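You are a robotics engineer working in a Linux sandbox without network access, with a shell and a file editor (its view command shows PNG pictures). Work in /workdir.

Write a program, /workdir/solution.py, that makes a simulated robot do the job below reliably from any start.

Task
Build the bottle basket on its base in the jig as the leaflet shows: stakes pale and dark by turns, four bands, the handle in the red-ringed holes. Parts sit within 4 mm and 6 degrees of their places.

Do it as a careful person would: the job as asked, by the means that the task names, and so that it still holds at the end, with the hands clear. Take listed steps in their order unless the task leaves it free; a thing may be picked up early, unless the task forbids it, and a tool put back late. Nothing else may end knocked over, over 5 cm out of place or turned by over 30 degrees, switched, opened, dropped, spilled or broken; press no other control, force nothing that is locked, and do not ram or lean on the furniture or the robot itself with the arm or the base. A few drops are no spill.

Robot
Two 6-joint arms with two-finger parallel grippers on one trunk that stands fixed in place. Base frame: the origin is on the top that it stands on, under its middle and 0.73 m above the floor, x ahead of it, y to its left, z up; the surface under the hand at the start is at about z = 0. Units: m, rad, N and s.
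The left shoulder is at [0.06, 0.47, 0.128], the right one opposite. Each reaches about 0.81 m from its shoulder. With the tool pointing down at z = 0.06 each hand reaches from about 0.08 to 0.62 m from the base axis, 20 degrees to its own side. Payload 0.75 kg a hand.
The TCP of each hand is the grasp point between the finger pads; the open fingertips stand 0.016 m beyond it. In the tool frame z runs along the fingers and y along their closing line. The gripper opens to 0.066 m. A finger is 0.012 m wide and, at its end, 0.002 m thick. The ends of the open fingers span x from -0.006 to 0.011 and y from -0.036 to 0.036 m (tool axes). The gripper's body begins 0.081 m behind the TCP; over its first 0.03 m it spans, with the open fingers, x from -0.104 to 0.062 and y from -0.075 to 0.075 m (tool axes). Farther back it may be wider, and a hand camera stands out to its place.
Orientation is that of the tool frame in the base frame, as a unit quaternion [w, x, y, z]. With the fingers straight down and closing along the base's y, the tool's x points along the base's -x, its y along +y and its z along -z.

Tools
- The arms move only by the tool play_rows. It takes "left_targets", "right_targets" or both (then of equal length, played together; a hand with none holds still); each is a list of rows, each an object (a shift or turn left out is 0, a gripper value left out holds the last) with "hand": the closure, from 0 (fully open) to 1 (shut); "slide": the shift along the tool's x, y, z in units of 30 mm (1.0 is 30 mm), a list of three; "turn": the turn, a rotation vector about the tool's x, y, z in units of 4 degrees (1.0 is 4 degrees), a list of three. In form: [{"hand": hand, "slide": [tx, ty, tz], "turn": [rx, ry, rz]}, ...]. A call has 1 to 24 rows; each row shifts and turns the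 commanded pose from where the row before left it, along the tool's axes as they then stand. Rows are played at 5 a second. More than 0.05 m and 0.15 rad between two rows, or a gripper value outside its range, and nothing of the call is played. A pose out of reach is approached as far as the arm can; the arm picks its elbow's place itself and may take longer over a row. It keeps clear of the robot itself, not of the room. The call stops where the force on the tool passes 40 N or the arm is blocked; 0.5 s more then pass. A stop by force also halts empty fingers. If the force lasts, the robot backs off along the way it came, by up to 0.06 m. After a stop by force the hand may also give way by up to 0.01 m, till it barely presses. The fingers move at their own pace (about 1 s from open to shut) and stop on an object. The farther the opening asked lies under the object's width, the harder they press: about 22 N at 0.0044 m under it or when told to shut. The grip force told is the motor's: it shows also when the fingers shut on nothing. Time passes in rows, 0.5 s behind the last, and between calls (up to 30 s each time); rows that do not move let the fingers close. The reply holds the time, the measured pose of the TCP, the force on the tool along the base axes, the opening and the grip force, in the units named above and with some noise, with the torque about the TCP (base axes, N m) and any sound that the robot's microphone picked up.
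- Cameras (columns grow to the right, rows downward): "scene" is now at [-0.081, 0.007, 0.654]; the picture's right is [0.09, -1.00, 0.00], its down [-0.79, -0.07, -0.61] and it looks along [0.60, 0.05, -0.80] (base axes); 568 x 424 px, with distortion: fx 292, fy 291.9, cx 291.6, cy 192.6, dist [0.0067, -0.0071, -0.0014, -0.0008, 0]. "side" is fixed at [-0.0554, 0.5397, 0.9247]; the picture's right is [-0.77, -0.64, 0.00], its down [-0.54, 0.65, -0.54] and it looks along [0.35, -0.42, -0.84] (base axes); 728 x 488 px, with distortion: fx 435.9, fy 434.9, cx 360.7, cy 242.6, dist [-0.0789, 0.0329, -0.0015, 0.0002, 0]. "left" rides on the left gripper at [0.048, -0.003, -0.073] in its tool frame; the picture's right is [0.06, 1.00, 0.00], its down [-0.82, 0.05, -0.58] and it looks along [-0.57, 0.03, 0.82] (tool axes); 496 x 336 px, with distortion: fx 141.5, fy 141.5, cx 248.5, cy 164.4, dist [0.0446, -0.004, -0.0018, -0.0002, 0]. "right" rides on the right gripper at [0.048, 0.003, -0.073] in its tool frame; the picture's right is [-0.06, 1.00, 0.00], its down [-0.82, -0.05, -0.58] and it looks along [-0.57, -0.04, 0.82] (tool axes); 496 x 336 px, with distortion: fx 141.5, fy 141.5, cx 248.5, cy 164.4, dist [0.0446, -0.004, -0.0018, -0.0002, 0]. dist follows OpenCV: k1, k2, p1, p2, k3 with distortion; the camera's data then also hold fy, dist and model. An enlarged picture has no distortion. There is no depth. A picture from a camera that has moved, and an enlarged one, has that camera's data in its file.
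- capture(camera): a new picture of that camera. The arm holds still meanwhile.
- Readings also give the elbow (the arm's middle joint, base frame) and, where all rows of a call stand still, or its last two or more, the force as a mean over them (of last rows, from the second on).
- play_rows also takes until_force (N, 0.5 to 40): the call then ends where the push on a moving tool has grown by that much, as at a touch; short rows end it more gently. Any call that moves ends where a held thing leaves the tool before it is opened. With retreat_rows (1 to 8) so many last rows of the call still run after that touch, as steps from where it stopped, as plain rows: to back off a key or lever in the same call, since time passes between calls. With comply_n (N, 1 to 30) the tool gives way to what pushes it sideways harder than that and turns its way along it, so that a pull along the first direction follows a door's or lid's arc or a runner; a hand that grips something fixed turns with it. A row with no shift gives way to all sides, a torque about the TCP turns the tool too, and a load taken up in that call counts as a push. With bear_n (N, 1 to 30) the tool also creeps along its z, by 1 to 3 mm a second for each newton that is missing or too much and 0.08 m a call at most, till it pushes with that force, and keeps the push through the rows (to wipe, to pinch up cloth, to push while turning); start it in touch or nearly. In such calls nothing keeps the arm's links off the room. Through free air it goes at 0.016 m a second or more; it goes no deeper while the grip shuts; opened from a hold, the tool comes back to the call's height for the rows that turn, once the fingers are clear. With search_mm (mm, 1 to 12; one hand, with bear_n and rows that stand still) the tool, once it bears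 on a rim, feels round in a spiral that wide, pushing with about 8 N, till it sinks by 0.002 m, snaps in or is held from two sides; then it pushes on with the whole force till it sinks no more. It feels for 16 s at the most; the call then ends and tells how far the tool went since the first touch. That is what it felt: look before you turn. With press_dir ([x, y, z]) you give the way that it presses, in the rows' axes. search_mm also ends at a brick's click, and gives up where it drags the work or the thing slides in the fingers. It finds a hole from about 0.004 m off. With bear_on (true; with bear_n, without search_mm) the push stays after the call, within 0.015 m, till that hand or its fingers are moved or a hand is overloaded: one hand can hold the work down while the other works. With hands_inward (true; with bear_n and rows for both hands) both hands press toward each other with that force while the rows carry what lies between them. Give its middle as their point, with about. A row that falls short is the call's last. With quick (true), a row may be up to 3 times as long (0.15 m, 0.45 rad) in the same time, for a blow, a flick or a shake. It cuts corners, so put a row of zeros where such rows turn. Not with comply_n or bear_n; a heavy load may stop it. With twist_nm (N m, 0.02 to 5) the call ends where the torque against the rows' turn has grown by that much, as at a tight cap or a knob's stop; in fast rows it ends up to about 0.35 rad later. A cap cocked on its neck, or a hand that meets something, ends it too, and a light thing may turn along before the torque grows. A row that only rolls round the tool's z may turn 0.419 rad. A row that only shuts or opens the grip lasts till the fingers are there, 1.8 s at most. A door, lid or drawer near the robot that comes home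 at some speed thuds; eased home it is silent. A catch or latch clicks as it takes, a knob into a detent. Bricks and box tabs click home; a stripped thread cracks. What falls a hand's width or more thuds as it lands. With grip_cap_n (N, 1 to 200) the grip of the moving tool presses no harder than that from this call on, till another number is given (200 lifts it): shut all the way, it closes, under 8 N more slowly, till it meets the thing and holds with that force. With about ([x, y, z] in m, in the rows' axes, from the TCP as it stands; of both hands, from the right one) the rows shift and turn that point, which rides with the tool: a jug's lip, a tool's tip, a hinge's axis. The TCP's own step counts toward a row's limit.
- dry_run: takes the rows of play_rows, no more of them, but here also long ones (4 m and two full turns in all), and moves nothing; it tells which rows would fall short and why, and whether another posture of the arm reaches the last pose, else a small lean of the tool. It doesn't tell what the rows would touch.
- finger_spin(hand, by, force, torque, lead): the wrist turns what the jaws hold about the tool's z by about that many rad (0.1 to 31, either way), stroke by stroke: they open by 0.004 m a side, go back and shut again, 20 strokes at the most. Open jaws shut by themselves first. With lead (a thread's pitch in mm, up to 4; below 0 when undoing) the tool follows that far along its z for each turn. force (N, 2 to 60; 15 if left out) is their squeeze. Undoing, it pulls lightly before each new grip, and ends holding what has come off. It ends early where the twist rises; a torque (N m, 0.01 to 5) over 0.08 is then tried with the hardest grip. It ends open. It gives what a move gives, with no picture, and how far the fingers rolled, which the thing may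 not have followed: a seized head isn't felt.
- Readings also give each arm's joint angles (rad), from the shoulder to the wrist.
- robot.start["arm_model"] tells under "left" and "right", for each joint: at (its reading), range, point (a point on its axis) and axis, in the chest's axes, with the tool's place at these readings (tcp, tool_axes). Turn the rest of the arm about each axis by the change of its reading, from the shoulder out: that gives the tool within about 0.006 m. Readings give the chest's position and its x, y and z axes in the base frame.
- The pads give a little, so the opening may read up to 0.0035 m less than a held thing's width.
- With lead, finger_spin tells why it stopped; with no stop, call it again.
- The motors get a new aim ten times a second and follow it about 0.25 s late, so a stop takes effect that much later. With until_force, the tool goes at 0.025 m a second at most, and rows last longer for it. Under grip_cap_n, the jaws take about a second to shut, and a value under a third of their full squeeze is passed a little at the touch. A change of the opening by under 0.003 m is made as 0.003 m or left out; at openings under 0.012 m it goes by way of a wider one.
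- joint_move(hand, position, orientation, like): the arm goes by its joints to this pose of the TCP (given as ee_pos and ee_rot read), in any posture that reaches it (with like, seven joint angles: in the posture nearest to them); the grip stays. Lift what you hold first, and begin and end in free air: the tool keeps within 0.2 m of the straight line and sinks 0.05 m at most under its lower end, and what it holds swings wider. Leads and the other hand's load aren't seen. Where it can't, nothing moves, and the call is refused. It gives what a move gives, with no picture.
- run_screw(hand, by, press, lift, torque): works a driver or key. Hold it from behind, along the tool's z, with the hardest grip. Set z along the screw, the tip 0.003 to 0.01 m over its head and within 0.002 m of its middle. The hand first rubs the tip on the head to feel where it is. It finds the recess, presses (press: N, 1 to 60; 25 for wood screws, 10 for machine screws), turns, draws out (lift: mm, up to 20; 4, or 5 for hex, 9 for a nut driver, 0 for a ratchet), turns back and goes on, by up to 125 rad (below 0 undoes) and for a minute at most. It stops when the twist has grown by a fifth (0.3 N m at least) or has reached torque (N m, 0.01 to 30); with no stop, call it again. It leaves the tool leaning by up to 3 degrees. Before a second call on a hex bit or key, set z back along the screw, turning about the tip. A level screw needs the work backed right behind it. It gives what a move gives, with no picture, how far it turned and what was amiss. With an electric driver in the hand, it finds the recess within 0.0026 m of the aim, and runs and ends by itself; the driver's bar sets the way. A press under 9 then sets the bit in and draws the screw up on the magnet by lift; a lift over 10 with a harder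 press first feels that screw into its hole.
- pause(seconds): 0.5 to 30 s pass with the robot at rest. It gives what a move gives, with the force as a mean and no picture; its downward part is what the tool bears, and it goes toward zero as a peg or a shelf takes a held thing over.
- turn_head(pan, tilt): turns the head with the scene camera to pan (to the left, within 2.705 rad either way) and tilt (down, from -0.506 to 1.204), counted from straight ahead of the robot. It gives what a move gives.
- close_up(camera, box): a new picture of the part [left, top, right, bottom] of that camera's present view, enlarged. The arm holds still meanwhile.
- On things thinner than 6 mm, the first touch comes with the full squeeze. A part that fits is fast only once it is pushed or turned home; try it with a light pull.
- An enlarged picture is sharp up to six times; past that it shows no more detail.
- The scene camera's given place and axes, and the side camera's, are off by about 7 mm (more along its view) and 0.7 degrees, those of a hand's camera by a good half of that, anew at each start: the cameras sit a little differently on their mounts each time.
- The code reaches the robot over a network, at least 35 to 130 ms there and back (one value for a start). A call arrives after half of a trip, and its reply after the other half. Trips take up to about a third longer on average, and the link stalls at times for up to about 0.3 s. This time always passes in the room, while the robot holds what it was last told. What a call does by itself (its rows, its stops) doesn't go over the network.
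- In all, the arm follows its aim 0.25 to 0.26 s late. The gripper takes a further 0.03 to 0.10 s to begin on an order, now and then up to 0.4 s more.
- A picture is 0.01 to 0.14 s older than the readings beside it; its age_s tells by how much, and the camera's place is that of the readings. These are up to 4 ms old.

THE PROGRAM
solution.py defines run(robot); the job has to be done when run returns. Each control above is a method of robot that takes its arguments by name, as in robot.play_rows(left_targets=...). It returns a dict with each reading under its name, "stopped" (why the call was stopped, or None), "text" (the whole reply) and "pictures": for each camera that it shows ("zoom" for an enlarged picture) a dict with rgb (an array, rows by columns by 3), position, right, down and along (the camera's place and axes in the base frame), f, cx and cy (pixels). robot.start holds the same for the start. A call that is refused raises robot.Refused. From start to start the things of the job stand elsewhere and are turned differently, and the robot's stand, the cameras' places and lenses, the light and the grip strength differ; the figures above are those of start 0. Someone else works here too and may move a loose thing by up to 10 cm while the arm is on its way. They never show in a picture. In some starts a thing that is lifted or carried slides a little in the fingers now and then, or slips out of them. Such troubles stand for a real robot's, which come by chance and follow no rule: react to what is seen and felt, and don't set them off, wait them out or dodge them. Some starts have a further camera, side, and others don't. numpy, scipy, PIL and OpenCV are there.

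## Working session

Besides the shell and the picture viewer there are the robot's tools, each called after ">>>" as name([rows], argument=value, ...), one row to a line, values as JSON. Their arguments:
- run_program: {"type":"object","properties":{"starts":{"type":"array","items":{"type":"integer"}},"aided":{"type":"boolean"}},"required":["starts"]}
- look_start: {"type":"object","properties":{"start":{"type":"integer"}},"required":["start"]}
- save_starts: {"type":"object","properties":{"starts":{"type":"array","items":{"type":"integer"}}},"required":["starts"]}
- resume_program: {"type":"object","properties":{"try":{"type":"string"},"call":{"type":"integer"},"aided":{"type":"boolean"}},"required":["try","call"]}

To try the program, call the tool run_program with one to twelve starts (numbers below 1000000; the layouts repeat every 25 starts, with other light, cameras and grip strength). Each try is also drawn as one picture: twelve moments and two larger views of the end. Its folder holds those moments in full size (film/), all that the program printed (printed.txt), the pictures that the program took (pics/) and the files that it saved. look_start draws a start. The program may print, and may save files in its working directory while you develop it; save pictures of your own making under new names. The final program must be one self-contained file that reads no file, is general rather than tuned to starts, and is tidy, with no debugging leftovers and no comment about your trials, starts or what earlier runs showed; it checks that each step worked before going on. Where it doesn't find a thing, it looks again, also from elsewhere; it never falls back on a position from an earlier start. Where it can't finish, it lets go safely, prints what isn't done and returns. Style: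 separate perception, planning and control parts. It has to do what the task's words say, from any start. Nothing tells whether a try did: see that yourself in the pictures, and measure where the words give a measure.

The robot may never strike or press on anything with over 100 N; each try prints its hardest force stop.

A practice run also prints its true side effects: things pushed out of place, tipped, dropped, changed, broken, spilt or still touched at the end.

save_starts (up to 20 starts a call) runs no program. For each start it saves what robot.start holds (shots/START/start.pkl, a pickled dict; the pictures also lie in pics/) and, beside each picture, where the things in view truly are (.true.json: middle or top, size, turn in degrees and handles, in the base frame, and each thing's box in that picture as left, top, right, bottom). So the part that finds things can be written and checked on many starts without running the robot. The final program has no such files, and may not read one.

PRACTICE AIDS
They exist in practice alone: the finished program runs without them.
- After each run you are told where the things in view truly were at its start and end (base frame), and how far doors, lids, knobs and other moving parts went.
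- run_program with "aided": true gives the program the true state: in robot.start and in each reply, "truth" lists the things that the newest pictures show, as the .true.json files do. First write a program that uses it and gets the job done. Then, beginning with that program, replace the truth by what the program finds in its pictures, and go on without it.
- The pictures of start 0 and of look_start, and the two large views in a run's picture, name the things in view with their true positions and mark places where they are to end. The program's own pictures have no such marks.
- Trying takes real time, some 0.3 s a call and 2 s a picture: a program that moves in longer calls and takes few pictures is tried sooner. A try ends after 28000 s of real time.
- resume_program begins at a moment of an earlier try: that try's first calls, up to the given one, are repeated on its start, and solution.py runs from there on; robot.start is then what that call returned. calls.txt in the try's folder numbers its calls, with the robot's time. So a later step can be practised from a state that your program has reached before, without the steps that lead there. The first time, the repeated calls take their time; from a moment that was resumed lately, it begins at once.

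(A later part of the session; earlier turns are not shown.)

```bash
cd /workdir && cat src/60_job.py | head -420
```

```text
# ======================================================================================
# The job
# ======================================================================================

def search_offsets(step):
    """Level offsets to try after misses: none at first, then ever wider round about."""
    return [np.zeros(3)] * 3 + [step * np.sqrt(1 + k / 3) * heading(2.4 * k) for k in range(10)]


class Workshop:
    """The robot, what it knows of the table, and the moves that all steps share."""

    def __init__(self, robot):
        self.link = Link(robot)
        self.arms = [Arm(self.link, side) for side in ("left", "right")]
        self.head = Head(self.link)
        self.scene = Scene([arm.reach.shoulder for arm in self.arms])
        self.middle = np.array([0.35, 0.04, 0.04])      # where the head looks to see the work

    def arms_near(self, point):
        return sorted(self.arms, key=lambda arm: np.linalg.norm(arm.reach.shoulder - point))

    def travel(self, arm, target):
        """Takes an arm to a pose, with the other one out of its way."""
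        for other in self.arms:
            if other is not arm:
                self.park(other)
        arm.travel(target, self.scene.pillars())

    def lift_clear(self, arm):
        lowest = apply(arm.pose, arm.shape)[:, 2].min()
        if lowest < STAKE_TOP + 0.01:
            arm.rise(STAKE_TOP + 0.02 - lowest)

    def park(self, arm):
        target = parking_pose(arm.reach)
        if np.linalg.norm(arm.pose[:3, 3] - target[:3, 3]) > 0.05:
            self.lift_clear(arm)
            arm.travel(target, self.scene.pillars())

    def clear_view(self):
        for arm in self.arms:
            self.park(arm)

    def put_back(self, arm):
        """Returns what a hand holds to where it was taken."""
        load = arm.load
        tool = arm.placing(load.origin)
        edge = shifted(tool, load.depth * UP)
        feet = apply(load.held, load.outline[load.outline[:, 2] < load.outline[:, 2].min() + 0.001])
        self.lift_clear(arm)
        self.travel(arm, shifted(edge, 0.02 * UP))
        if load.depth:
            any(arm.pass_edge(shifted(edge, offset), feet) for offset in search_offsets(0.001))
        arm.descend(tool, (0.008, 0.002), free=False)
        arm.grip(0.02)

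    def free_hands(self):
        for arm in self.arms:
            if arm.load is not None:
                self.put_back(arm)
        self.clear_view()

    def persist(self, tries, step, *arguments):
        """Runs a step. After a trouble it frees the hands and runs it again, so many times at most."""
        for _ in range(tries - 1):
            try:
                return step(*arguments)
            except Trouble as trouble:
                print(f"Trying again, because {trouble}.")
                note("TROUBLE", ncall(), trouble)  # dev
                self.free_hands()
        return step(*arguments)

    def measure_load(self, arm, measure, spots, points):
        """Measures the load at one tool pose after another, till two results agree at its points.

        What was known before counts as a first result.
        """
        results = [arm.load.held]
        for spot in spots:
            arm.move(spot)
            seen = measure(arm)
            if seen is not None:
                held = inverse(arm.pose) @ seen
                if any(np.abs(apply(held, points) - apply(old, points)).max() < 0.0016 for old in results):
                    arm.load.held = held
                    return
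                results.append(held)
            note("AGAIN", end=" ")  # dev
        raise Trouble(f"the {arm.load.name} is not seen clearly in the fingers")

    def head_views(self):
        """The head's view of the table's middle, then views turned to either side."""
        for aside in (0.0, 0.3, -0.3):
            self.head.face(self.middle + (-0.2 * abs(aside), aside, 0))
            yield self.head.survey()

    def look_from_head(self, points, margin):
        """An enlarged picture from the direction in which the head camera was levelled."""
        self.head.face(self.middle)
        return self.head.look(points, margin)

    def look_at_basket(self):
        self.clear_view()
        outline = self.scene.base.outline
        return self.look_from_head(np.vstack([outline, at_height(outline, STAKE_TOP)]), 0.012)

    def find_base(self):
        for view in self.head_views():
            for guess in base_candidates(view):
                found = find_base(self.head.look(Base(guess, 0.0).outline), guess)
                if found:
                    self.scene.base, placed = found
                    self.head.correction = inverse(placed.given) @ placed.frame
                    self.middle = self.head.target
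                    return
        raise Trouble("the base was not found")

    def find_holder(self, shade):
        """The feet of the rods that stand in a rack or in the handle's block."""
        for view in self.head_views():
            feet, _ = find_uprights(view, shade, self.scene.base.centre, 0.42, 0.003)
            near = self.head.look(np.vstack([circle(feet.mean(0) + z * UP, 0.08) for z in (0, 0.15)]))
            feet, score = find_uprights(near, shade, feet.mean(0), 0.03, 0.001)
            note(shade, mm(feet.mean(0) - self.scene.base.centre), score)  # dev
            if score > 0.5:
                return feet
        raise Trouble(f"the {shade} rods were not found")

    def survey(self):
        scene = self.scene
        self.clear_view()
        self.find_base()
        scene.table = table_corners(self.head.survey())
        for arm in self.arms:
            arm.reach.keep_within(scene.table)
        note(scene.base, scene.table)  # dev
        for shade in STAKE_HOLES:
            scene.racks[shade] = self.find_holder(shade)
            scene.racked[shade] = set(range(len(scene.racks[shade])))
        scene.block = self.find_holder("handle")
        scene.handle = standing_handle(*scene.block)

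    def sight_holes(self, arm, view, search=False):
        """Refines the arm's model by the empty holes in its view. Returns the corrected view."""
        base = self.scene.base
        if search:
            ring, _ = match_hole_ring(view, base.centre, base.angle + np.radians(np.arange(-10, 11, 2.5)))
            marks, seen = locate_holes(view, base.holes, ring, 0.005)
            if len(marks) >= 6:
                view = arm.model.learn(arm.joints, view, marks, seen, keep=False)
        empty = base.holes[[k for k in range(HOLE_COUNT) if k not in self.scene.stakes]]
        marks, seen = locate_holes(view, empty, empty, 0.004)
        if len(marks) == 0:
            return view
        note("(%d %.1f)" % (len(marks), 1e3 * np.linalg.norm((seen - marks).mean(0))), end=" ")  # dev
        arm.sightings += len(marks)
        return arm.model.learn(arm.joints, view, marks, seen)

    def calibrate(self, arm):
        base = self.scene.base
        basket = pillar(base.centre, BASE_RADIUS, STAKE_TOP)
        for view in SURVEY_VIEWS:
            target = viewing_pose(arm.reach, base.centre, view, [basket, *self.scene.pillars()])
            if target is not None:
                self.travel(arm, target)
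                self.sight_holes(arm, arm.look(base.outline), search=arm.sightings < 36)
        note("\n", arm.side, mm(arm.model.values))  # dev
        if arm.sightings < 50:
            raise Trouble(f"the {arm.side} hand's camera did not find the holes")

    def nudge(self, point, direction):
        """Pushes whatever stands out beyond a point back to it, with the pad of one finger."""
        for arm in self.arms_near(point):
            tool = plan_nudge(arm.reach, point, direction, self.scene.stake_pillars())
            if tool is None:
                continue
            lift = STAKE_TOP + 0.025 - point[2]
            arm.grip(FULL_OPENING)
            self.travel(arm, shifted(tool, lift * UP))
            arm.descend(tool, np.linspace(lift, 0, 7)[1:])
            pad = apply(arm.pose, (0, 0, FINGER_END - 0.003))
            note("nudge", arm.side, mm(pad - point - 0.021 * direction), end=" ")  # dev
            arm.grip(2 * (pad - point) @ direction)
            arm.grip(FULL_OPENING)
            arm.rise(lift, 0.012)
            return
        note("NONUDGE", end=" ")  # dev


class StakeWork:
    """Takes stakes from their racks and stands them in the base."""

    OUTLINE = shaft(0.0, STAKE_LENGTH)[::3]

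    def __init__(self, shop):
        self.shop, self.scene = shop, shop.scene

    def set_all(self, shade):
        arm = self.shop.arms_near(self.scene.racks[shade].mean(0))[0]
        holes = self.scene.base.holes
        order = sorted(STAKE_HOLES[shade], key=lambda k: -np.linalg.norm(holes[k] - arm.reach.shoulder))
        self.locate_rack(arm, shade)
        for _ in range(3):
            for index in order:
                if index not in self.scene.stakes:
                    self.shop.persist(3, self.set_one, arm, shade, index)
                    checkpoint()  # dev
            self.check()
            if self.scene.stakes >= set(order):
                return
        raise Trouble(f"not all {shade} stakes stand")

    def locate_rack(self, arm, shade):
        """Corrects the rack's place by the camera of the hand that will take from it."""
        middle = self.scene.racks[shade].mean(0)
        for swivel in (0, 25, -25):
            target = viewing_pose(arm.reach, at_height(middle, 0.07), (swivel, 35, 2, 0.0, 0.25),
                                  self.scene.pillars())
            if target is None:
                continue
            self.shop.travel(arm, target)
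            view = arm.look(np.vstack([circle(middle + z * UP, 0.075) for z in (0.02, 0.14)]))
            feet, score = match_uprights(view, shade, self.scene.racks[shade], 0.012, 0.001,
                                         np.radians(np.arange(-6, 7, 2)))
            note("rack", shade, mm(feet.mean(0) - middle), score)  # dev
            if score > 0.5:
                self.scene.racks[shade] = feet
                return

    def set_one(self, arm, shade, index):
        note("\n%d" % ncall(), shade, index, end=" ")  # dev
        hole = self.scene.base.holes[index]
        self.take_racked(arm, shade, hole)
        self.insert(arm, hole)
        self.scene.stakes.add(index)

    def take_racked(self, arm, shade, hole):
        """Draws the nearest stake out of its rack."""
        scene, feet = self.scene, self.scene.racks[shade]
        if not scene.racked[shade]:
            raise Trouble(f"no {shade} stake is left in the rack")
        slot = min(scene.racked[shade], key=lambda k: np.linalg.norm(feet[k] - arm.reach.shoulder))
        top = at_height(feet[slot], RACK_FLOOR + STAKE_LENGTH)
        others = [p for p in scene.pillars() if p != pillar(top, STAKE_RADIUS, top[2])]
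        plan = plan_stake(arm.reach, top, hole, others)
        if plan is None:
            raise Trouble("a stake or its hole is out of reach")
        hold, frame = plan
        arm.grip(0.020)
        for aside in (0.0, 0.012, -0.012):
            self.shop.travel(arm, shifted(frame @ hold, 0.036 * UP + aside * frame[:3, 1]))
            seen = self.measure_racked(arm, frame)
            load = Load(f"{shade} stake", self.OUTLINE, 2 * STAKE_RADIUS, pose(seen.frame[:3, 3], frame[:3, :3]),
                        RACK_TOP - RACK_FLOOR)
            if seen.shows() and arm.pinch(load, hold):
                break
        else:
            raise Trouble(f"a {shade} stake could not be gripped")
        scene.racked[shade].remove(slot)
        arm.move(shifted(arm.pose, 0.03 * UP), 0.008)
        arm.move(carrying_pose(arm.reach, frame, load.held, STAKE_TOP + 0.014))

    def measure_racked(self, arm, frame):
        view = arm.look(apply(frame, [(0, 0.015, 0.02), (0, -0.015, 0.02), (0, 0, -0.09)]))
        features = [Rod(shaft(0.006, 0.08), (0.006, 0.005)), End(TOP, UP, (0.006, 0.001))]
        seen = measure_part(frame, (0.004, 0.004, 0.001, 0.015, 0.015, 0.001), [(view, features, 1)])
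        note("racked", mm((inverse(frame) @ seen.frame)[:3, 3]), seen.scores, seen.misfit, end=" ")  # dev
        return seen

    def look_at_held(self, arm):
        return arm.look(apply(arm.carried, [(0, 0, 0.012), (-0.025, 0, -0.14), (0.02, 0, -0.126)]))

    def measure_held(self, arm):
        """The held stake's frame, as the hand's camera shows it over the base, or None."""
        view = self.shop.sight_holes(arm, self.look_at_held(arm))
        features = [End(TOP, UP, (0.008, 0.002)), Rod(shaft(0.07, 0.11), (0.004, 0.006)),
                    End(TIP, -UP, (0.016, 0.0006))]
        seen = measure_part(arm.carried, (0.002, 0.001, 0.004, 0.02, 0.05, 0.001), [(view, features, 1)])
        note("held", mm(apply(inverse(arm.carried) @ seen.frame, [TOP, TIP]) - [TOP, TIP]), seen.scores, seen.misfit, end=" ")  # dev
        return seen.frame if seen.shows() else None

    def has_entered(self, arm):
        """Whether the tip is down in the hole, rather than the stake pushed up through the fingers."""
        seen = measure_part(arm.carried, (1e-4, 1e-4, 0.01, 1e-4, 1e-4, 1e-4),
                            [(self.look_at_held(arm), [End(TOP, UP, (0.009, 0.001))], 1)])
        note("slid", mm((inverse(arm.carried) @ seen.frame)[2, 3]), seen.scores, end=" ")  # dev
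        return max(apply(frame, TIP)[2] for frame in (seen.frame, arm.carried)) < BASE_TOP - 0.004

    def insert(self, arm, hole):
        """Carries a stake into the ring, measures it there, and lets it down into its hole."""
        scene, load = self.scene, arm.load
        stance = stake_stance(arm.reach, at_height(hole, STAKE_TOP + 0.005), inverse(load.held), 0.014,
                              scene.pillars(), 0.025, False)
        if stance is None:
            raise Trouble("a hole is out of reach")
        axes = stance[1][:3, :3]
        middle = pose(scene.base.centre, axes)
        self.shop.travel(arm, carrying_pose(arm.reach, middle, load.held, STAKE_TOP + 0.019))
        for offset in search_offsets(0.0009):
            spots = (carrying_pose(arm.reach, middle, load.held, z) for z in (0.05, 0.075, 0.045, 0.062, 0.055))
            self.shop.measure_load(arm, self.measure_held, spots, TOP)
            arm.recentre(-0.010 * UP)
            target = arm.placing(pose(at_height(hole + offset @ axes.T, BASE_TOP) - TIP, axes))
            if arm.pass_edge(target, apply(load.held, TIP)) and self.has_entered(arm):
                arm.grip(0.014)
                arm.move(shifted(arm.pose, 0.03 * UP), 0.01)
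                return
            note("MISS\n    ", end="")  # dev
            arm.move(shifted(arm.pose, 0.025 * UP), 0.01)
        raise Trouble("a stake does not go into its hole")

    def find_tops(self, view):
        """The tops of the stakes that show in the head's view of the base, by hole."""
        base = self.scene.base
        wood = np.median(view.colours(circle(base.centre + (0.015, 0, 0), 0.02)[None])[0], axis=0)
        tops = {}
        for shade, indices in STAKE_HOLES.items():
            for index in self.scene.stakes.intersection(indices):
                top, score = find_stake_top(view, base.holes[index], shade, wood)
                if score > CLEAR:
                    tops[index] = top
                else:  # dev
                    note("UNSEEN", index, score)  # dev
        note("\ntops", *["%d%s" % (k, mm((t - base.holes[k])[:2])) for k, t in tops.items() if np.linalg.norm((t - base.holes[k])[:2]) > 0.002])  # dev
        return tops

    def check(self):
        """Marks those holes as empty that are seen to be so. The hands look too, if a top is missing."""
        scene, view = self.scene, self.shop.look_at_basket()

        def empty(view, indices):
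            return {k for k in indices if locate_hole(view, scene.base.holes[k], 0.003) is not None}

        scene.stakes -= empty(view, scene.stakes)
        doubtful = scene.stakes - set(self.find_tops(view))
        for arm, wanted in itertools.product(self.shop.arms, SURVEY_VIEWS[1:3]):
            target = viewing_pose(arm.reach, scene.base.centre, wanted, scene.pillars())
            if doubtful & scene.stakes and target is not None:
                self.shop.travel(arm, target)
                scene.stakes -= empty(arm.look(scene.base.outline), doubtful)

    def gather(self):
        """Tips those stakes inward whose tops would stand in a band's way."""
        centre = self.scene.base.centre
        for _ in range(3):
            outward = [level(top - centre) for top in self.find_tops(self.shop.look_at_basket()).values()]
            outward = [unit(v) for v in outward if np.linalg.norm(v) > HOLE_CIRCLE + 0.0018]
            if not outward:
                return
            for direction in outward:
                point = centre + (HOLE_CIRCLE + STAKE_RADIUS - 0.0015) * direction
                self.shop.nudge(at_height(point, STAKE_TOP - 0.012), -direction)


class BandWork:
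    """Lays the bands round the stakes."""

    OUTLINE = np.vstack([band_wall(24, 0.0), band_wall(24, BAND_HEIGHT)])
    SEEN = 0.4                  # the least score of a band that is believed

    def __init__(self, shop, stakes):
        self.shop, self.scene, self.stakes = shop, shop.scene, stakes

    def set_next(self):
        colour = BAND_ORDER[self.scene.layers]
        note("\n%d" % ncall(), colour, end=" ")  # dev
        self.stakes.gather()
        arm, plan = self.choose(self.find(colour))
        self.take(arm, plan, colour)
        self.slip_over(arm, plan)
        arm.move(arm.placing(plan.place), 0.006)
        note("let go", mm(arm.carried[:3, 3] - self.scene.base.centre), end=" ")  # dev
        arm.grip(0.009)
        arm.rise(STAKE_TOP + 0.01 - plan.place[2, 3], 0.012)
        self.centre_top_band()
        self.scene.layers += 1

    def find(self, colour):
        """The frame of a band of this colour on the table. Notes where the others lie."""
        scene = self.scene
        self.shop.clear_view()
        for view in self.shop.head_views():
            scene.loose_bands = []
            for middle, score in band_candidates(view, scene.base.centre - (0.1, 0, 0)):
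                if score < 0.6 or np.linalg.norm(middle - scene.base.centre) < JIG_RADIUS:
                    continue
                near = self.shop.head.look(circle(middle, 0.095))
                frame, score = fit_band([near], pose(middle), TOP, (0.004, 0.004, 0.0005, 0.003, 0.003, 0.001))
                if score > self.SEEN:
                    scene.loose_bands.append((band_colour(near, frame), level(frame[:3, 3])))
            note([(c, mm(m[:2])) for c, m in scene.loose_bands], end=" ")  # dev
            for k in np.argsort([middle[1] for _, middle in scene.loose_bands]):
                if scene.loose_bands[k][0] == colour:
                    return pose(scene.loose_bands.pop(k)[1])
        raise Trouble(f"no {colour} band was found")

    def choose(self, lying):
        for arm in self.shop.arms_near(lying[:3, 3]):
            plan = plan_band(arm.reach, self.scene, lying)
            if plan is not None:
                return arm, plan
        raise Trouble("a band is out of reach")

    def take(self, arm, plan, colour):
        """Lifts a band by its wall."""
        frame = plan.pick
        self.shop.travel(arm, shifted(frame @ plan.hold, 0.09 * UP))
        arm.grip(0.03)
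        view = arm.look(apply(frame, circle(TOP, 0.09)))
        seen, score = fit_band([view], frame, TOP, (0.008, 0.008, 0.002, 0.01, 0.01, 0.001),
                               apply(arm.pose, arm.shape))
        note(arm.side, "lying", mm(seen[:3, 3] - frame[:3, 3]), score, end=" ")  # dev
        if score < self.SEEN:
            raise Trouble(f"the {colour} band is no longer where it lay")
        frame = shifted(frame, level(seen[:3, 3] - frame[:3, 3]))
        if not arm.pinch(Load(f"{colour} band", self.OUTLINE, BAND_WALL, frame), plan.hold):
```

```bash
cd /workdir && sed -n '421,700p' src/60_job.py; cat dev_rec.py
```

```text
            raise Trouble(f"the {colour} band was not gripped")
        arm.rise(0.03, 0.01)
        arm.rise(STAKE_TOP - 0.005, 0.03)
        self.shop.measure_load(arm, partial(self.measure_held, plan), self.spots(arm.pose), self.OUTLINE)

    @staticmethod
    def spots(tool):
        return [shifted(tool, by) for by in ((0, 0, 0), (0, 0, 0.012), (0.01, 0, 0.004), (0, 0.01, 0.008))]

    def measure_held(self, plan, arm):
        """The held band's frame, as the hand's camera shows it, or None."""
        view = arm.look(apply(arm.carried, circle(BAND_HEIGHT / 2 * UP, 0.085)))
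        seen, score = fit_band([view], arm.carried, plan.pinch, (0.002, 0.001, 0.002, 0.05, 0.04, 0.06),
                               apply(arm.pose, gripper_surface(BAND_WALL)))
        note("held", mm(seen[:3, 3] - arm.carried[:3, 3]), np.degrees(turn_vector(inverse(arm.carried) @ seen)), score, end=" ")  # dev
        return seen if score > self.SEEN else None

    def slip_over(self, arm, plan):
        """Brings the band's lower rim down past the tops of all stakes."""
        entry = pose(at_height(plan.place[:3, 3], STAKE_TOP), plan.place[:3, :3])
        self.shop.travel(arm, arm.placing(shifted(entry, 0.028 * UP)))
        offset = np.zeros(3)
        for _ in range(5):
            self.shop.measure_load(arm, partial(self.measure_held, plan), self.spots(arm.pose), self.OUTLINE)
            target = arm.placing(shifted(entry, offset))
            arm.line_up(shifted(target, 0.007 * UP), arm.load.held[:3, 3], 0.001)
            arm.descend(target, (0.002, -0.003, -0.008, -0.014), free=False)
            seen = self.measure_held(plan, arm)
            seen = arm.carried if seen is None else seen
            if apply(seen, band_wall(24, 0.0))[:, 2].max() < STAKE_TOP - 0.005:
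                return
            note("CAUGHT\n    ", end="")  # dev
            offset = 0.5 * offset - 0.002 * unit(level(seen[:3, 2] - arm.carried[:3, 2]) + 1e-9)
            arm.load.held = inverse(arm.pose) @ seen
            arm.rise(0.04, 0.01)
        raise Trouble("a band does not pass the stakes")

    def centre_top_band(self):
        """Checks that the newest band lies on the stack and pushes it to the middle."""
        seat = at_height(self.scene.base.centre, BASE_TOP + self.scene.layers * BAND_HEIGHT)
        for left in reversed(range(4)):
            seen, score = fit_band([self.shop.look_at_basket()], pose(seat), TOP,
                                   (0.004, 0.004, 0.0003, 0.003, 0.003, 0.001))
            offset = level(seen[:3, 3] - seat)
            note("\n    seated", mm(offset), score, truth_near(self.shop.link, "band", seat), end=" ")  # dev
            if score < self.SEEN or np.linalg.norm(offset) > 0.011:
                raise Trouble("a band has not come down on the stack")
            if np.linalg.norm(offset) < 0.002 or self.scene.layers == 0 or not left:
                return
            self.shop.nudge(seat + BAND_OUTSIDE * unit(offset) + (BAND_HEIGHT - 0.005) * UP, -unit(offset))


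class HandleWork:
    """Stands the handle in the red-ringed holes."""

    OUTLINE = np.vstack([shaft(0, LEG_LENGTH)[::3], shaft(0, LEG_LENGTH, HANDLE_SPAN)[::3], arch(0, 180, 15)])
    FAR_ARCH = [Rod(arch(110, 175), (0.008, 0.008)), Rod(arch(60, 110), (0.005, 0.005))]

    def __init__(self, shop):
        self.shop, self.scene = shop, shop.scene

    def set(self):
        note("\n%d" % ncall(), "handle", end=" ")  # dev
        arm, standing, hold, seat = self.choose()
        self.take(arm, standing, hold)
        self.insert(arm, seat)
        arm.grip(0.02)
        arm.move(arm.pose @ pose((0, 0, -0.045)), 0.01)
        self.scene.handle = seat

    def choose(self):
        """An arm, the handle's frame in its block, the hold on it, and its frame in the basket."""
        for arm in self.shop.arms_near(self.scene.block.mean(0)):
            near, far = sorted(self.scene.block, key=lambda foot: np.linalg.norm(foot - arm.reach.shoulder))
            for standing in (standing_handle(near, far), standing_handle(far, near)):
                plan = plan_handle(arm.reach, self.scene, standing)
                if plan is not None:
                    return (arm, standing, *plan)
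        raise Trouble("the handle is out of reach")

    def take(self, arm, frame, hold):
        """Draws the handle out of its block."""
        arm.grip(FULL_OPENING)
        self.shop.travel(arm, shifted(frame @ hold @ pose((0, 0, -0.07)), 0.03 * UP))
        view = arm.look(apply(frame, 1.15 * self.OUTLINE))
        features = [Rod(shaft(0, 0.09), (0.015, 0.015)), Rod(shaft(0, 0.09, HANDLE_SPAN), (0.012, 0.012)),
                    Rod(arch(10, 70), (0.008, 0.008)), Rod(arch(70, 130), (0.005, 0.005))]
        seen = measure_part(frame, (0.008, 0.008, 0.001, 0.02, 0.005, 0.06), [(view, features, 1)])
        note("standing", mm(seen.frame[:3, 3] - frame[:3, 3]), seen.scores, seen.misfit, end=" ")  # dev
        if not seen.shows(slice(3)):
            raise Trouble("the handle is not seen in its block")
        frame = pose(seen.frame[:3, 3], turn(bearing(seen.frame[:3, 0]) * UP))
        arm.grip(0.03)
        if not arm.pinch(Load("handle", self.OUTLINE, 2 * STAKE_RADIUS, frame, BLOCK_TOP - RACK_FLOOR), hold):
            raise Trouble("the handle was not gripped")
        self.scene.handle = None
        arm.rise(0.04, 0.008)
        arm.rise(0.1)
        self.measure_at(arm, arm.carried)

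    def measure_at(self, arm, frame):
        spots = [arm.placing(shifted(frame, by * UP)) for by in (0, 0.012, 0.004, 0.016, 0.008)]
        self.shop.measure_load(arm, self.measure_held, spots, HANDLE_TIPS)

    def look_at_held(self, arm):
        return self.shop.look_from_head(apply(arm.carried, self.OUTLINE), 0.03)

    def measure_held(self, arm):
        """The held handle's frame, as the head's and the hand's camera show it, or None."""
        far = self.look_at_held(arm)
        near = arm.look(apply(arm.carried, [(-0.02, 0, 0), (0.136, 0, -0.06), *(1.1 * HANDLE_TIPS)]))
        by_head = [*self.FAR_ARCH, Rod(shaft(0, 0.1, HANDLE_SPAN), (0.004, 0.005))]
        by_hand = [Rod(shaft(0.022, 0.123), (0.003, 0.005)), Rod(shaft(0.08, 0.123, HANDLE_SPAN), (0.005, 0.005)),
                   *[End(tip, -UP, (0.005, 0.0006)) for tip in HANDLE_TIPS]]
        guess = search_held_handle([far, near], arm.carried, arm.pose[:3, 1])
        seen = measure_part(guess, (0.0015, 0.0015, 0.002, 0.03, 0.04, 0.03), [(far, by_head, 5), (near, by_hand, 1)])
        note("held", mm(apply(inverse(arm.carried) @ seen.frame, [TOP, *HANDLE_TIPS]) - [TOP, *HANDLE_TIPS]), seen.scores, seen.misfit, end=" ")  # dev
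        return seen.frame if seen.shows([0, 3, 4, 6]) else None

    def insert(self, arm, seat):
        """Lets the legs down inside the bands and into their holes."""
        ledges = BASE_TOP + BAND_HEIGHT * np.arange(len(BAND_ORDER), -1, -1)
        above = shifted(seat, (STAKE_LENGTH + 0.012) * UP)
        self.shop.travel(arm, arm.placing(above))
        for offset in search_offsets(0.001):
            self.measure_at(arm, above)
            if all(self.pass_ledge(arm, shifted(seat, offset), z) for z in ledges):
                arm.descend(arm.placing(seat), (0.004, 0.001))
                return
            note("MISS\n    ", end="")  # dev
            arm.move(arm.placing(above), 0.008)
        raise Trouble("the handle does not go into its holes")

    def pass_ledge(self, arm, seat, z):
        """Takes the tips down past a band's upper rim or the base's top. Tells whether both got by."""
        note("\n    ledge", end=" ")  # dev
        target = arm.placing(shifted(seat, (z - HOLE_FLOOR) * UP))
        tips = apply(arm.load.held, HANDLE_TIPS)
        if not any(arm.pass_edge(target, tips, 0.0011 if z == BASE_TOP else 0.0015) for _ in range(2)):
            return False
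        seen = measure_part(arm.carried, (0.001, 0.001, 0.004, 0.003, 0.04, 0.003),
                            [(self.look_at_held(arm), self.FAR_ARCH, 5)])
        note("seen", mm(apply(seen.frame, HANDLE_TIPS)[:, 2] - z), seen.scores, end=" ")  # dev
        return seen.shows() and apply(seen.frame, HANDLE_TIPS)[:, 2].max() < z - 0.003

    def straighten(self):
        """Checks that the handle stands in its holes, and sets it upright if it leans."""
        seat = self.scene.handle
        features = [Rod(arch(65, 115), (0.012, 0.012)), Rod(arch(15, 65), (0.005, 0.003)),
                    Rod(arch(115, 165), (0.003, 0.005))]
        for _ in range(12):
            self.shop.clear_view()
            view = self.shop.look_from_head(apply(seat, self.OUTLINE), 0.025)
            seen = measure_part(seat, (0.001, 0.008, 0.001, 0.05, 0.003, 0.003), [(view, features, 3)])
            note("\ncheck", mm(apply(inverse(seat) @ seen.frame, [TOP, CROWN]) - [TOP, CROWN]), seen.scores, seen.misfit)  # dev
            if not seen.shows():
                raise Trouble("the handle is not seen in the basket")
            if np.linalg.norm(apply(seen.frame, CROWN) - apply(seat, CROWN)) < 0.0045:
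                return
            self.centre_crown(seat)
        raise Trouble("the handle keeps leaning")

    def centre_crown(self, seat):
        """Closes the fingers loosely on either side of the handle's top."""
        for arm in self.shop.arms_near(apply(seat, CROWN)):
            tool = plan_crown_hold(arm.reach, seat)
            if tool is not None:
                note("crown", arm.side)  # dev
                arm.grip(0.045)
                self.shop.travel(arm, shifted(tool, 0.04 * UP))
                arm.line_up(tool, TOP, 0.0006)
                arm.grip(0.0095)
                self.shop.link.call("pause", seconds=1.5)
                arm.grip(0.03)
                arm.rise(0.04)
                return


class Job:
    """The leaflet's steps, in their order."""

    def __init__(self, robot):
        self.shop = shop = Workshop(robot)
        stakes = StakeWork(shop)
        bands, handle = BandWork(shop, stakes), HandleWork(shop)
        self.steps = [("finding the parts", shop.survey)]
        self.steps += [(f"checking the {arm.side} arm", partial(shop.calibrate, arm)) for arm in shop.arms]
        self.steps += [(f"{shade} stakes", partial(stakes.set_all, shade)) for shade in STAKE_HOLES]
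        self.steps += [(f"{colour} band", partial(shop.persist, 3, bands.set_next)) for colour in BAND_ORDER]
        self.steps += [("handle", handle.set), ("checking the handle", handle.straighten)]

    def build(self):
        while self.steps:
            self.steps[0][1]()
            self.steps.pop(0)
            checkpoint()  # dev


def run(robot):
    job = Job(robot)
    restore(job)  # dev
    try:
        job.build()
        print("The basket is built.")
    except (Trouble, robot.Refused) as trouble:
        print(f"Stopped because {trouble}. Not done: {', '.join(name for name, _ in job.steps)}.")


# ---- development only ----
import pickle as _pickle, traceback as _tb, copy as _copy
np.set_printoptions(precision=4, suppress=True, linewidth=160)
class _Recorder:
    def __init__(s, robot):
        s._r = robot; s.start = robot.start; s.Refused = robot.Refused; s.log = []
    def __getattr__(s, name):
        def call(**k):
            try: r = getattr(s._r, name)(**k)
            except s.Refused as e:
                s.log.append((name, k, {'refused': str(e)})); raise
            c = dict(r); c['pictures'] = {n: {a: b for a, b in p.items() if a != 'rgb'} for n, p in r.get('pictures', {}).items()}
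            s.log.append((name, k, c)); return r
        return call
_run = run
_REC = [None]; _JOB = [None]; _STATES = {}; _BASE = [0]
def _load():
    st = _pickle.load(open('/workdir/runs/%s/states.pkl' % RESUME[0], 'rb')); return st['start'], st['states'][RESUME[1]]
def run(robot):
    replaying = getattr(robot, 'replaying', 0) is True
    rec = _REC[0] = robot if replaying else _Recorder(robot)
    real = rec.start
    if RESUME: rec.start = _load()[0]; _BASE[0] = RESUME[1]
    try: _run(rec)
    finally:
        if not replaying:
            _pickle.dump((real, rec.log), open('rec.pkl', 'wb')); _pickle.dump(dict(start=rec.start, states=_STATES), open('states.pkl', 'wb'))
            print('\n' + ' '.join('%s=%d' % kv for kv in _COUNT.items()), 'calls', ncall())
def checkpoint():
    job = _JOB[0]; shop = job.shop; sc = dict(vars(shop.scene)); sc['base'] = (sc['base'].centre, sc['base'].angle)
    _STATES[ncall()] = _copy.deepcopy(dict(scene=sc, corr=shop.head.correction, lens=dict(shop.head.lens.picture, rgb=np.zeros((shop.head.lens.height, shop.head.lens.width, 0))), left=len(job.steps), middle=shop.middle, target=shop.head.target,
        arms=[(a.model.values, a.model.weight, a.aim, a.sag, a.sightings, a.model.middle) for a in shop.arms]))
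def restore(job):
    _JOB[0] = job
    if not RESUME: return
    st = _load()[1]; shop = job.shop; shop.link.call('pause', seconds=0.5)
    vars(shop.scene).update(st['scene']); shop.scene.base = Base(*st['scene']['base']); shop.head.correction = st['corr']; shop.head.lens = View(st['lens']); del job.steps[:len(job.steps) - st['left']]
    shop.middle = st.get('middle', shop.middle); shop.head.target = st.get('target', shop.middle)
    for a in shop.arms: a.reach.keep_within(shop.scene.table)
    for a, v in zip(shop.arms, st['arms']): a.model.values, a.model.weight, a.aim, a.sag, a.sightings, a.model.middle = (*v, np.zeros(3))[:6]; a.joints = a.read_joints()
def mm(v): return '[' + ' '.join('%.1f' % (a * 1e3) for a in np.ravel(v)) + ']'
def ncall(): return _BASE[0] + len(_REC[0].log)
_COUNT = {}; _NOTES = []
def note(*a, end='\n'):
    def f(x):
        if isinstance(x, (float, np.floating)): return '%.2f' % x
        if isinstance(x, np.ndarray): return '[' + ' '.join('%.2f' % v for v in x.ravel()) + ']'
        return str(x)
    t = ' '.join(map(f, a)); _NOTES.append(t + end)
    for w in ('MISS', 'TROUBLE', 'CAUGHT', 'nudge', 'UNSEEN', 'crown', 'STOPPED', 'AGAIN'):
        if w in t: _COUNT[w] = _COUNT.get(w, 0) + 1
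    if getattr(_REC[0], 'replaying', 0) is True: print(t, end=end)
    else: open('notes.txt', 'a').write(t + end)
def truth_near(link, name, near):
    t = [t for t in link.readings.get('truth', []) if name in t['name']]
    if not t: return None
    t = min(t, key=lambda t: np.linalg.norm(np.array(t['centre']) - near)); return t['centre'], t['tilt']
```

```bash
cd /workdir && cat src/40_planning.py
```

```text
# ======================================================================================
# Planning
# ======================================================================================

FINGER_END = 0.016              # beyond the TCP
FULL_OPENING = 0.066
WRIST_REACH = 0.598             # from the shoulder
ELBOW_RADIUS = 0.063


def box_surface(low, high, spacing):
    ticks = [np.linspace(a, b, int(np.ceil((b - a) / spacing)) + 1) for a, b in zip(low, high)]
    points = np.stack(np.meshgrid(*ticks, indexing="ij"), axis=-1).reshape(-1, 3)
    return points[(np.isclose(points, low) | np.isclose(points, high)).any(1)]


def finger_surface():
    """Points on the finger that lies towards +y, with the gripper shut."""
    rings = []
    for back in np.arange(0, 0.081, 0.004):
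        half_width = 0.007 + 0.32 * min(back, 0.07)
        z = FINGER_END - back
        rings.append(box_surface((-half_width, 0.04 * back, z),
                                 (half_width, min(0.002 + 0.38 * back, 0.023), z + 1e-4), 0.005)[::2])
    return np.vstack(rings)


FINGER = finger_surface()
GRIPPER_BODY = np.vstack([
    box_surface((-0.036, -0.078, -0.112), (0.032, 0.078, -0.072), 0.01),        # rail
    box_surface((-0.036, -0.032, -0.210), (0.032, 0.032, -0.112), 0.012),       # motor
    box_surface((0.020, -0.011, -0.092), (0.064, 0.011, -0.070), 0.008),        # camera
    box_surface((-0.125, -0.030, -0.150), (-0.036, 0.030, -0.095), 0.015)])     # bracket


def gripper_surface(opening):
    finger = FINGER + (0, opening / 2, 0)
    return np.vstack([finger, finger * (1, -1, 1), GRIPPER_BODY])


def pillar(centre, radius, top):
    """An obstacle: an upright cylinder that stands on the table."""
    return (centre[0], centre[1], radius, top)


def clearance(points, pillars):
    """The least gap between points and pillars."""
    pillars = np.reshape(pillars, (-1, 4))
    aside = np.linalg.norm(points[:, None, :2] - pillars[:, :2], axis=-1) - pillars[:, 2]
    return float(np.maximum(aside, points[:, 2:] - pillars[:, 3]).min(initial=1.0))


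def sight_gap(eye, target, pillars):
    """How far beside an upright target the other rods appear, at the target's distance."""
    pillars = np.reshape(pillars, (-1, 4))
    ahead = level(target - eye)
    others = level(pillars[pillars[:, 2] <= STAKE_RADIUS, :3] - eye)
    depth = others @ unit(ahead) / np.linalg.norm(ahead)
    beside = np.abs(others @ np.cross(UP, unit(ahead)))
    gaps = (beside - STAKE_RADIUS) / np.maximum(depth, 1e-3) - STAKE_RADIUS
    return float(gaps[(depth > 0.15) & (depth < 1.7)].min(initial=1.0))


class Scene:
    """What is known of the things on the table."""

    def __init__(self, shoulders):
        self.shoulders = shoulders
        self.table = None           # its least and greatest coordinates
        self.base = None
        self.racks = {}             # by shade: the places of the holes
        self.racked = {}            # by shade: which of them still hold a stake
        self.block = None           # the places of the handle's feet in its block
        self.handle = None          # its frame, unless a hand holds it
        self.stakes = set()         # the holes of the base that are filled
        self.loose_bands = []       # colour and middle of each band on the table
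        self.layers = 0             # how many bands are on the basket

    def stake_pillars(self):
        return [pillar(self.base.holes[index], STAKE_RADIUS, STAKE_TOP) for index in self.stakes]

    def pillars(self):
        found = [pillar((0, 0), 0.052, 0.07), pillar((-0.01, 0), 0.04, 1.0)]        # the head's post
        for shoulder in self.shoulders:
            found += [pillar(shoulder, 0.118, 0.03), pillar(shoulder, 0.075, 0.2)]
        if self.base is None:
            return found
        found += [pillar(self.base.centre, JIG_RADIUS, BASE_TOP), *self.stake_pillars(),
                  pillar(self.base.centre, BAND_OUTSIDE, BASE_TOP + self.layers * BAND_HEIGHT)]
        for shade, places in self.racks.items():
            found += [pillar(place, 0.022, RACK_TOP) for place in places]
            found += [pillar(places[k], STAKE_RADIUS, RACK_FLOOR + STAKE_LENGTH) for k in self.racked[shade]]
        if self.block is not None:
            found += [pillar(place, 0.024, BLOCK_TOP) for place in np.linspace(*self.block, 5)]
        if self.handle is not None:
            found += [pillar(p, 0.006, p[2] + 0.008) for p in apply(self.handle, arch(0, 180, 15))]
        return found + [pillar(middle, BAND_OUTSIDE, BAND_HEIGHT) for _, middle in self.loose_bands]


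class Reach:
    """The postures that an arm may use."""

    def __init__(self, model):
        self.model = model
        self.kinematics = model.kinematics
        self.shoulder = model.kinematics.shoulder
        self.elbow_room = 0.035     # how far the elbow may stand out sideways beyond the shoulder

    def keep_within(self, table):
        """Lets the elbow use the room up to the table's side, where a wall may stand."""
        side = max(corner[1] * np.sign(self.shoulder[1]) for corner in table)
        self.elbow_room = max(self.elbow_room, side - abs(self.shoulder[1]) - ELBOW_RADIUS)

    def facing(self, point):
        return bearing(point - self.shoulder)

    def allows(self, joints, spare=False):
        """Whether a posture may be used. One that is only planned so far must have room to spare."""
        points, _, _ = self.kinematics.skeleton(joints)
        low, high = self.kinematics.limits.T
        elbow, wrist = (points[[2, 4], 1] - self.shoulder[1]) * np.sign(self.shoulder[1])
        angles = np.r_[joints - low, high - joints, joints[4] - 0.15, 1.6 - abs(joints[3])]
        lengths = (max(self.elbow_room, wrist) - elbow, WRIST_REACH - np.linalg.norm(points[4] - self.shoulder))
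        return bool(angles.min() > (0.1 if spare else 0.02) and min(lengths) > (0.012 if spare else 0.0))

    def posture(self, target, spare=False):
        """The joint angles, with the elbow up and the wrist bent down, for a tool pose, or None."""
        wrist = apply(target, (0, 0, -0.2))
        if np.linalg.norm(wrist - self.shoulder) > WRIST_REACH + 0.01:
            return None
        seed = np.array([0.0, 0.1, 1.4, 0.0, 1.2, 0.0])
        tool = self.kinematics.forward(seed)
        seed[0] = wrapped(self.facing(wrist) - self.facing(tool[:3, 3])) * self.kinematics.axes[0, 2]
        tool = self.kinematics.forward(seed)
        across = tool[:3, :3].T @ target[:3, 1]
        seed[5] = np.arctan2(-across[0], across[1])
        joints = self.model.joints_for(target, seed)
        return joints if joints is not None and self.allows(joints, spare) else None

    def reaches(self, target, lifts=(0.0,)):
        return all(self.posture(shifted(target, lift * UP), spare=True) is not None for lift in lifts)

    def raised(self, joints, rise):
        """A posture with the tool higher: straight up if that is possible, else by the shoulder."""
        straight = self.model.joints_for(shifted(self.model.tool(joints), rise * UP), joints)
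        if straight is not None and self.allows(straight):
            return straight
        swung = joints + np.eye(6)[1] * rise / self.kinematics.jacobian(joints)[0][2, 1]
        return swung if self.allows(swung) else joints

    def between(self, start, goal, step=0.035):
        """Postures on the joints' shortest way, with the tool about a step apart."""
        change = inverse(self.model.tool(start)) @ self.model.tool(goal)
        count = int(max(np.linalg.norm(change[:3, 3]), np.linalg.norm(turn_vector(change)) / 4) / step) + 1
        return list(np.linspace(start, goal, count + 1)[1:])

    def route(self, start, goal, shape, pillars):
        """Postures to the goal, high enough that points of the tool keep clear of the pillars."""
        def gap(postures):
            return min(clearance(apply(self.model.tool(joints), shape), pillars) for joints in postures)

        needed = min(0.02, gap([start, goal]) - 0.002)
        routes = [self.between(start, goal)]
        for rise in (0.03, 0.06, 0.1, 0.15):
            if gap(routes[-1]) >= needed:
                return routes[-1]
            corners = [start, self.raised(start, rise), self.raised(goal, rise), goal]
            routes.append([joints for leg in zip(corners, corners[1:]) for joints in self.between(*leg)])
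        best = max(routes, key=gap)
        return best if gap(best) > min(needed, 0.004) else None


SWIVELS = np.radians([0, 8, -8, 16, -16, 24, -24, 32, -32, 40, -40])
SURVEY_VIEWS = [                # swivel, lean, aim ahead (degrees), aim aside, height of the camera
    (0, 35, 5, 0.0, 0.31), (30, 30, 5, 0.3, 0.29), (-30, 30, 5, -0.3, 0.29),
    (0, 15, 15, 0.0, 0.27), (45, 20, 10, -0.3, 0.25), (-45, 20, 10, 0.3, 0.25),
    (0, 45, -2, 0.0, 0.24), (20, 40, 0, -0.4, 0.24), (-20, 40, 0, 0.4, 0.24),
    (-55, 12, 20, 0.4, 0.27), (55, 12, 20, -0.4, 0.27)]


def parking_pose(reach):
    azimuth = -0.17 * np.sign(reach.shoulder[1])
    return pose(at_height(reach.shoulder + 0.35 * heading(azimuth), 0.31), leaning(azimuth, 0.4))


def viewing_pose(reach, point, view, pillars):
    """A free tool pose from which the hand's camera sees a point much as described, or None."""
    swivel, lean, ahead, aside, height = view
    for more in range(0, 25, 5):
        axes = leaning(reach.facing(point) + np.radians(swivel), np.radians(lean + more))
        ray = axes @ (-np.tan(np.radians(ahead - more / 2)), aside, 1.0)
        eye = point + ray * (height - point[2]) / ray[2]
        target = pose(eye - axes @ reach.model.camera_seat[:3, 3], axes)
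        if clearance(apply(target, gripper_surface(FULL_OPENING)), pillars) > 0.03 and reach.reaches(target):
            return target
    return None


def rod_hold(lean, height, azimuth=0.0):
    """The tool's pose, in a part's frame, when it pinches the part's upright rod at a height."""
    axes = leaning(azimuth, lean)
    return pose(height * UP - 0.006 * axes[:, 2], axes)


def stake_stance(reach, top, hold, opening, pillars, lift, sighted):
    """The best way to turn the frame of a stake with its top here, and a score; or None."""
    best = None
    for swivel in SWIVELS:
        frame = pose(top, turn((reach.facing(top) + swivel) * UP))
        tool = frame @ hold
        gap = clearance(apply(tool, gripper_surface(opening)), pillars)
        sight = sight_gap(apply(tool, reach.model.seat()[:3, 3]), top, pillars) if sighted else 0.0
        score = 2 * min(gap, 0.006) + 0.5 * min(sight, 0.008) - 0.003 * abs(swivel)
        if (best is None or score > best[0]) and reach.reaches(tool, (0, lift)):
            best = (score, frame)
    return best


def plan_stake(reach, top, hole, pillars):
    """A hold that suits both the rack and the hole, and the stake's frame at the rack; or None."""
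    plans = []
    for lean in np.radians([25, 30, 35, 40]):
        hold = rod_hold(lean, -0.010)
        pick = stake_stance(reach, top, hold, 0.020, pillars, 0.04, True)
        place = stake_stance(reach, at_height(hole, STAKE_TOP + 0.005), hold, 0.014, pillars, 0.025, False)
        if pick and place:
            plans.append((pick[0] + place[0] - 0.005 * lean, hold, pick[1]))
    return max(plans, key=lambda plan: plan[0])[1:] if plans else None


def carrying_pose(reach, frame, held, height):
    """The tool pose that has a stake's tip at a height, leant if it must be; or None."""
    tip = pose(at_height(apply(frame, TIP), height), frame[:3, :3])
    for lean in np.radians([*range(0, 41, 5), -5, -10, -15]):
        tool = tip @ pose(rotation=turn([0, -lean, 0])) @ pose(-TIP) @ inverse(held)
        if reach.reaches(tool):
            return tool
    return None


@dataclass
class BandPlan:
    hold: np.ndarray            # the tool's pose in the band's frame
    pinch: np.ndarray           # the pinched point of the wall
    pick: np.ndarray            # the band's frame where it is taken
    place: np.ndarray           # and as low round the stakes as the fingers can go


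def band_place(reach, scene, side, lean):
    """The hold, the pinch and the lowest frame of a band, with the fingers at a red hole; or None."""
    pinch = np.array([0, -side * BAND_RADIUS, 0.019])
    axes = leaning(0, lean)
    hold = pose(pinch - (FINGER_END - 0.006) * axes[:, 2], axes)
    fingers, stakes = apply(hold, gripper_surface(0.009)), scene.stake_pillars()
    heights = np.arange(BASE_TOP + scene.layers * BAND_HEIGHT + 0.002, STAKE_TOP - 0.015, 0.002)
    for z, hole, shift in itertools.product(heights, HANDLE_HOLES, (0.0, 0.04, 0.08, 0.12)):
        yaw = bearing(scene.base.holes[hole] - scene.base.centre) + side * (np.pi / 2 + shift)
        frame = pose(at_height(scene.base.centre, z), turn(yaw * UP))
        if np.cos(yaw - reach.facing(scene.base.centre)) > 0 and clearance(apply(frame, fingers), stakes) > 0.001 \
                and reach.reaches(frame @ hold, (STAKE_TOP + 0.03 - z, 0)):
            return hold, pinch, frame
    return None


def plan_band(reach, scene, lying):
    """How this arm can take a band that lies so and put it round the stakes, or None."""
    pillars, facing = scene.pillars(), reach.facing(lying[:3, 3])
    inward = -np.sign(reach.shoulder[1])
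    for side, lean in itertools.product((inward, -inward), np.radians([6, 12, 18, 24, 30])):
        placing = band_place(reach, scene, side, lean)
        if placing is None:
            continue
        hold, pinch, place = placing
        picks = []
        for swivel in np.radians(np.arange(-110, 111, 10)):
            frame = lying @ pose(rotation=turn((facing + swivel - bearing(lying[:3, 0])) * UP))
            tool = frame @ hold
            gap = clearance(apply(tool, gripper_surface(0.03)), pillars)
            room = np.linalg.norm(level(tool[:3, 3] - reach.shoulder))
            picks.append((3 * min(gap, 0.025) + min(room, 0.3) - 0.02 * abs(swivel), gap, frame))
        for _, gap, frame in sorted(picks, key=lambda pick: -pick[0]):
            if gap > 0.001 and reach.reaches(frame @ hold, (0, 0.06, STAKE_TOP + 0.025 - frame[2, 3])):
                return BandPlan(hold, pinch, frame, place)
    return None


def plan_nudge(reach, point, direction, pillars):
    """A pose of the open hand from which one closing finger sweeps up to a point; or None."""
    for lean, sign in itertools.product(np.radians([0, 8, 16, 24, 32]), (1, -1)):
        azimuth = bearing(direction) + sign * np.pi / 2
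        axes = leaning(azimuth, lean)
        tool = pose(point + 0.021 * direction - (FINGER_END - 0.003) * axes[:, 2], axes)
        if np.cos(azimuth - reach.facing(point)) > -0.2 \
                and clearance(apply(tool, gripper_surface(FULL_OPENING)), pillars) > 0.004 \
                and reach.reaches(tool, (0, STAKE_TOP + 0.025 - point[2])):
            return tool
    return None


def plan_handle(reach, scene, standing):
    """A hold on the standing handle's first leg, and the handle's frame in the basket; or None."""
    plans = []
    for hole, lean, azimuth in itertools.product(HANDLE_HOLES, (28, 33, 38, 43), (-45, -35, -25, 25, 35, 45)):
        foot = scene.base.holes[hole]
        seat = pose(at_height(foot, HOLE_FLOOR + LEG_LENGTH), turn(bearing(scene.base.centre - foot) * UP))
        hold = rod_hold(np.radians(lean), 0.002, np.radians(azimuth))
        swivels = [wrapped(bearing(frame[:3, 0]) + np.radians(azimuth) - reach.facing(frame[:3, 3]))
                   for frame in (seat, standing)]
        cost = abs(np.degrees(swivels[0])) + 0.3 * abs(np.degrees(swivels[1])) + 2 * lean + abs(abs(azimuth) - 35)
        plans.append((cost, hold, seat))
    for _, hold, seat in sorted(plans, key=lambda plan: plan[0]):
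        if reach.reaches(seat @ hold, (STAKE_LENGTH + 0.012, 0)) and reach.reaches(standing @ hold, (0, 0.14)):
            return hold, seat
    return None


def plan_crown_hold(reach, seat):
    """A pose in which the fingers close across the top of the seated handle, or None."""
    for lean, half_turn in itertools.product(np.radians([0, 10, 20, 30, 40]), (0, np.pi)):
        axes = leaning(bearing(seat[:3, 0]) + half_turn, lean)
        tool = pose(apply(seat, CROWN) - 0.008 * axes[:, 2], axes)
        if np.cos(bearing(-axes[:, 0]) - reach.facing(tool[:3, 3])) > -0.2 and reach.reaches(tool, (0, 0.04)):
            return tool
    return None
```

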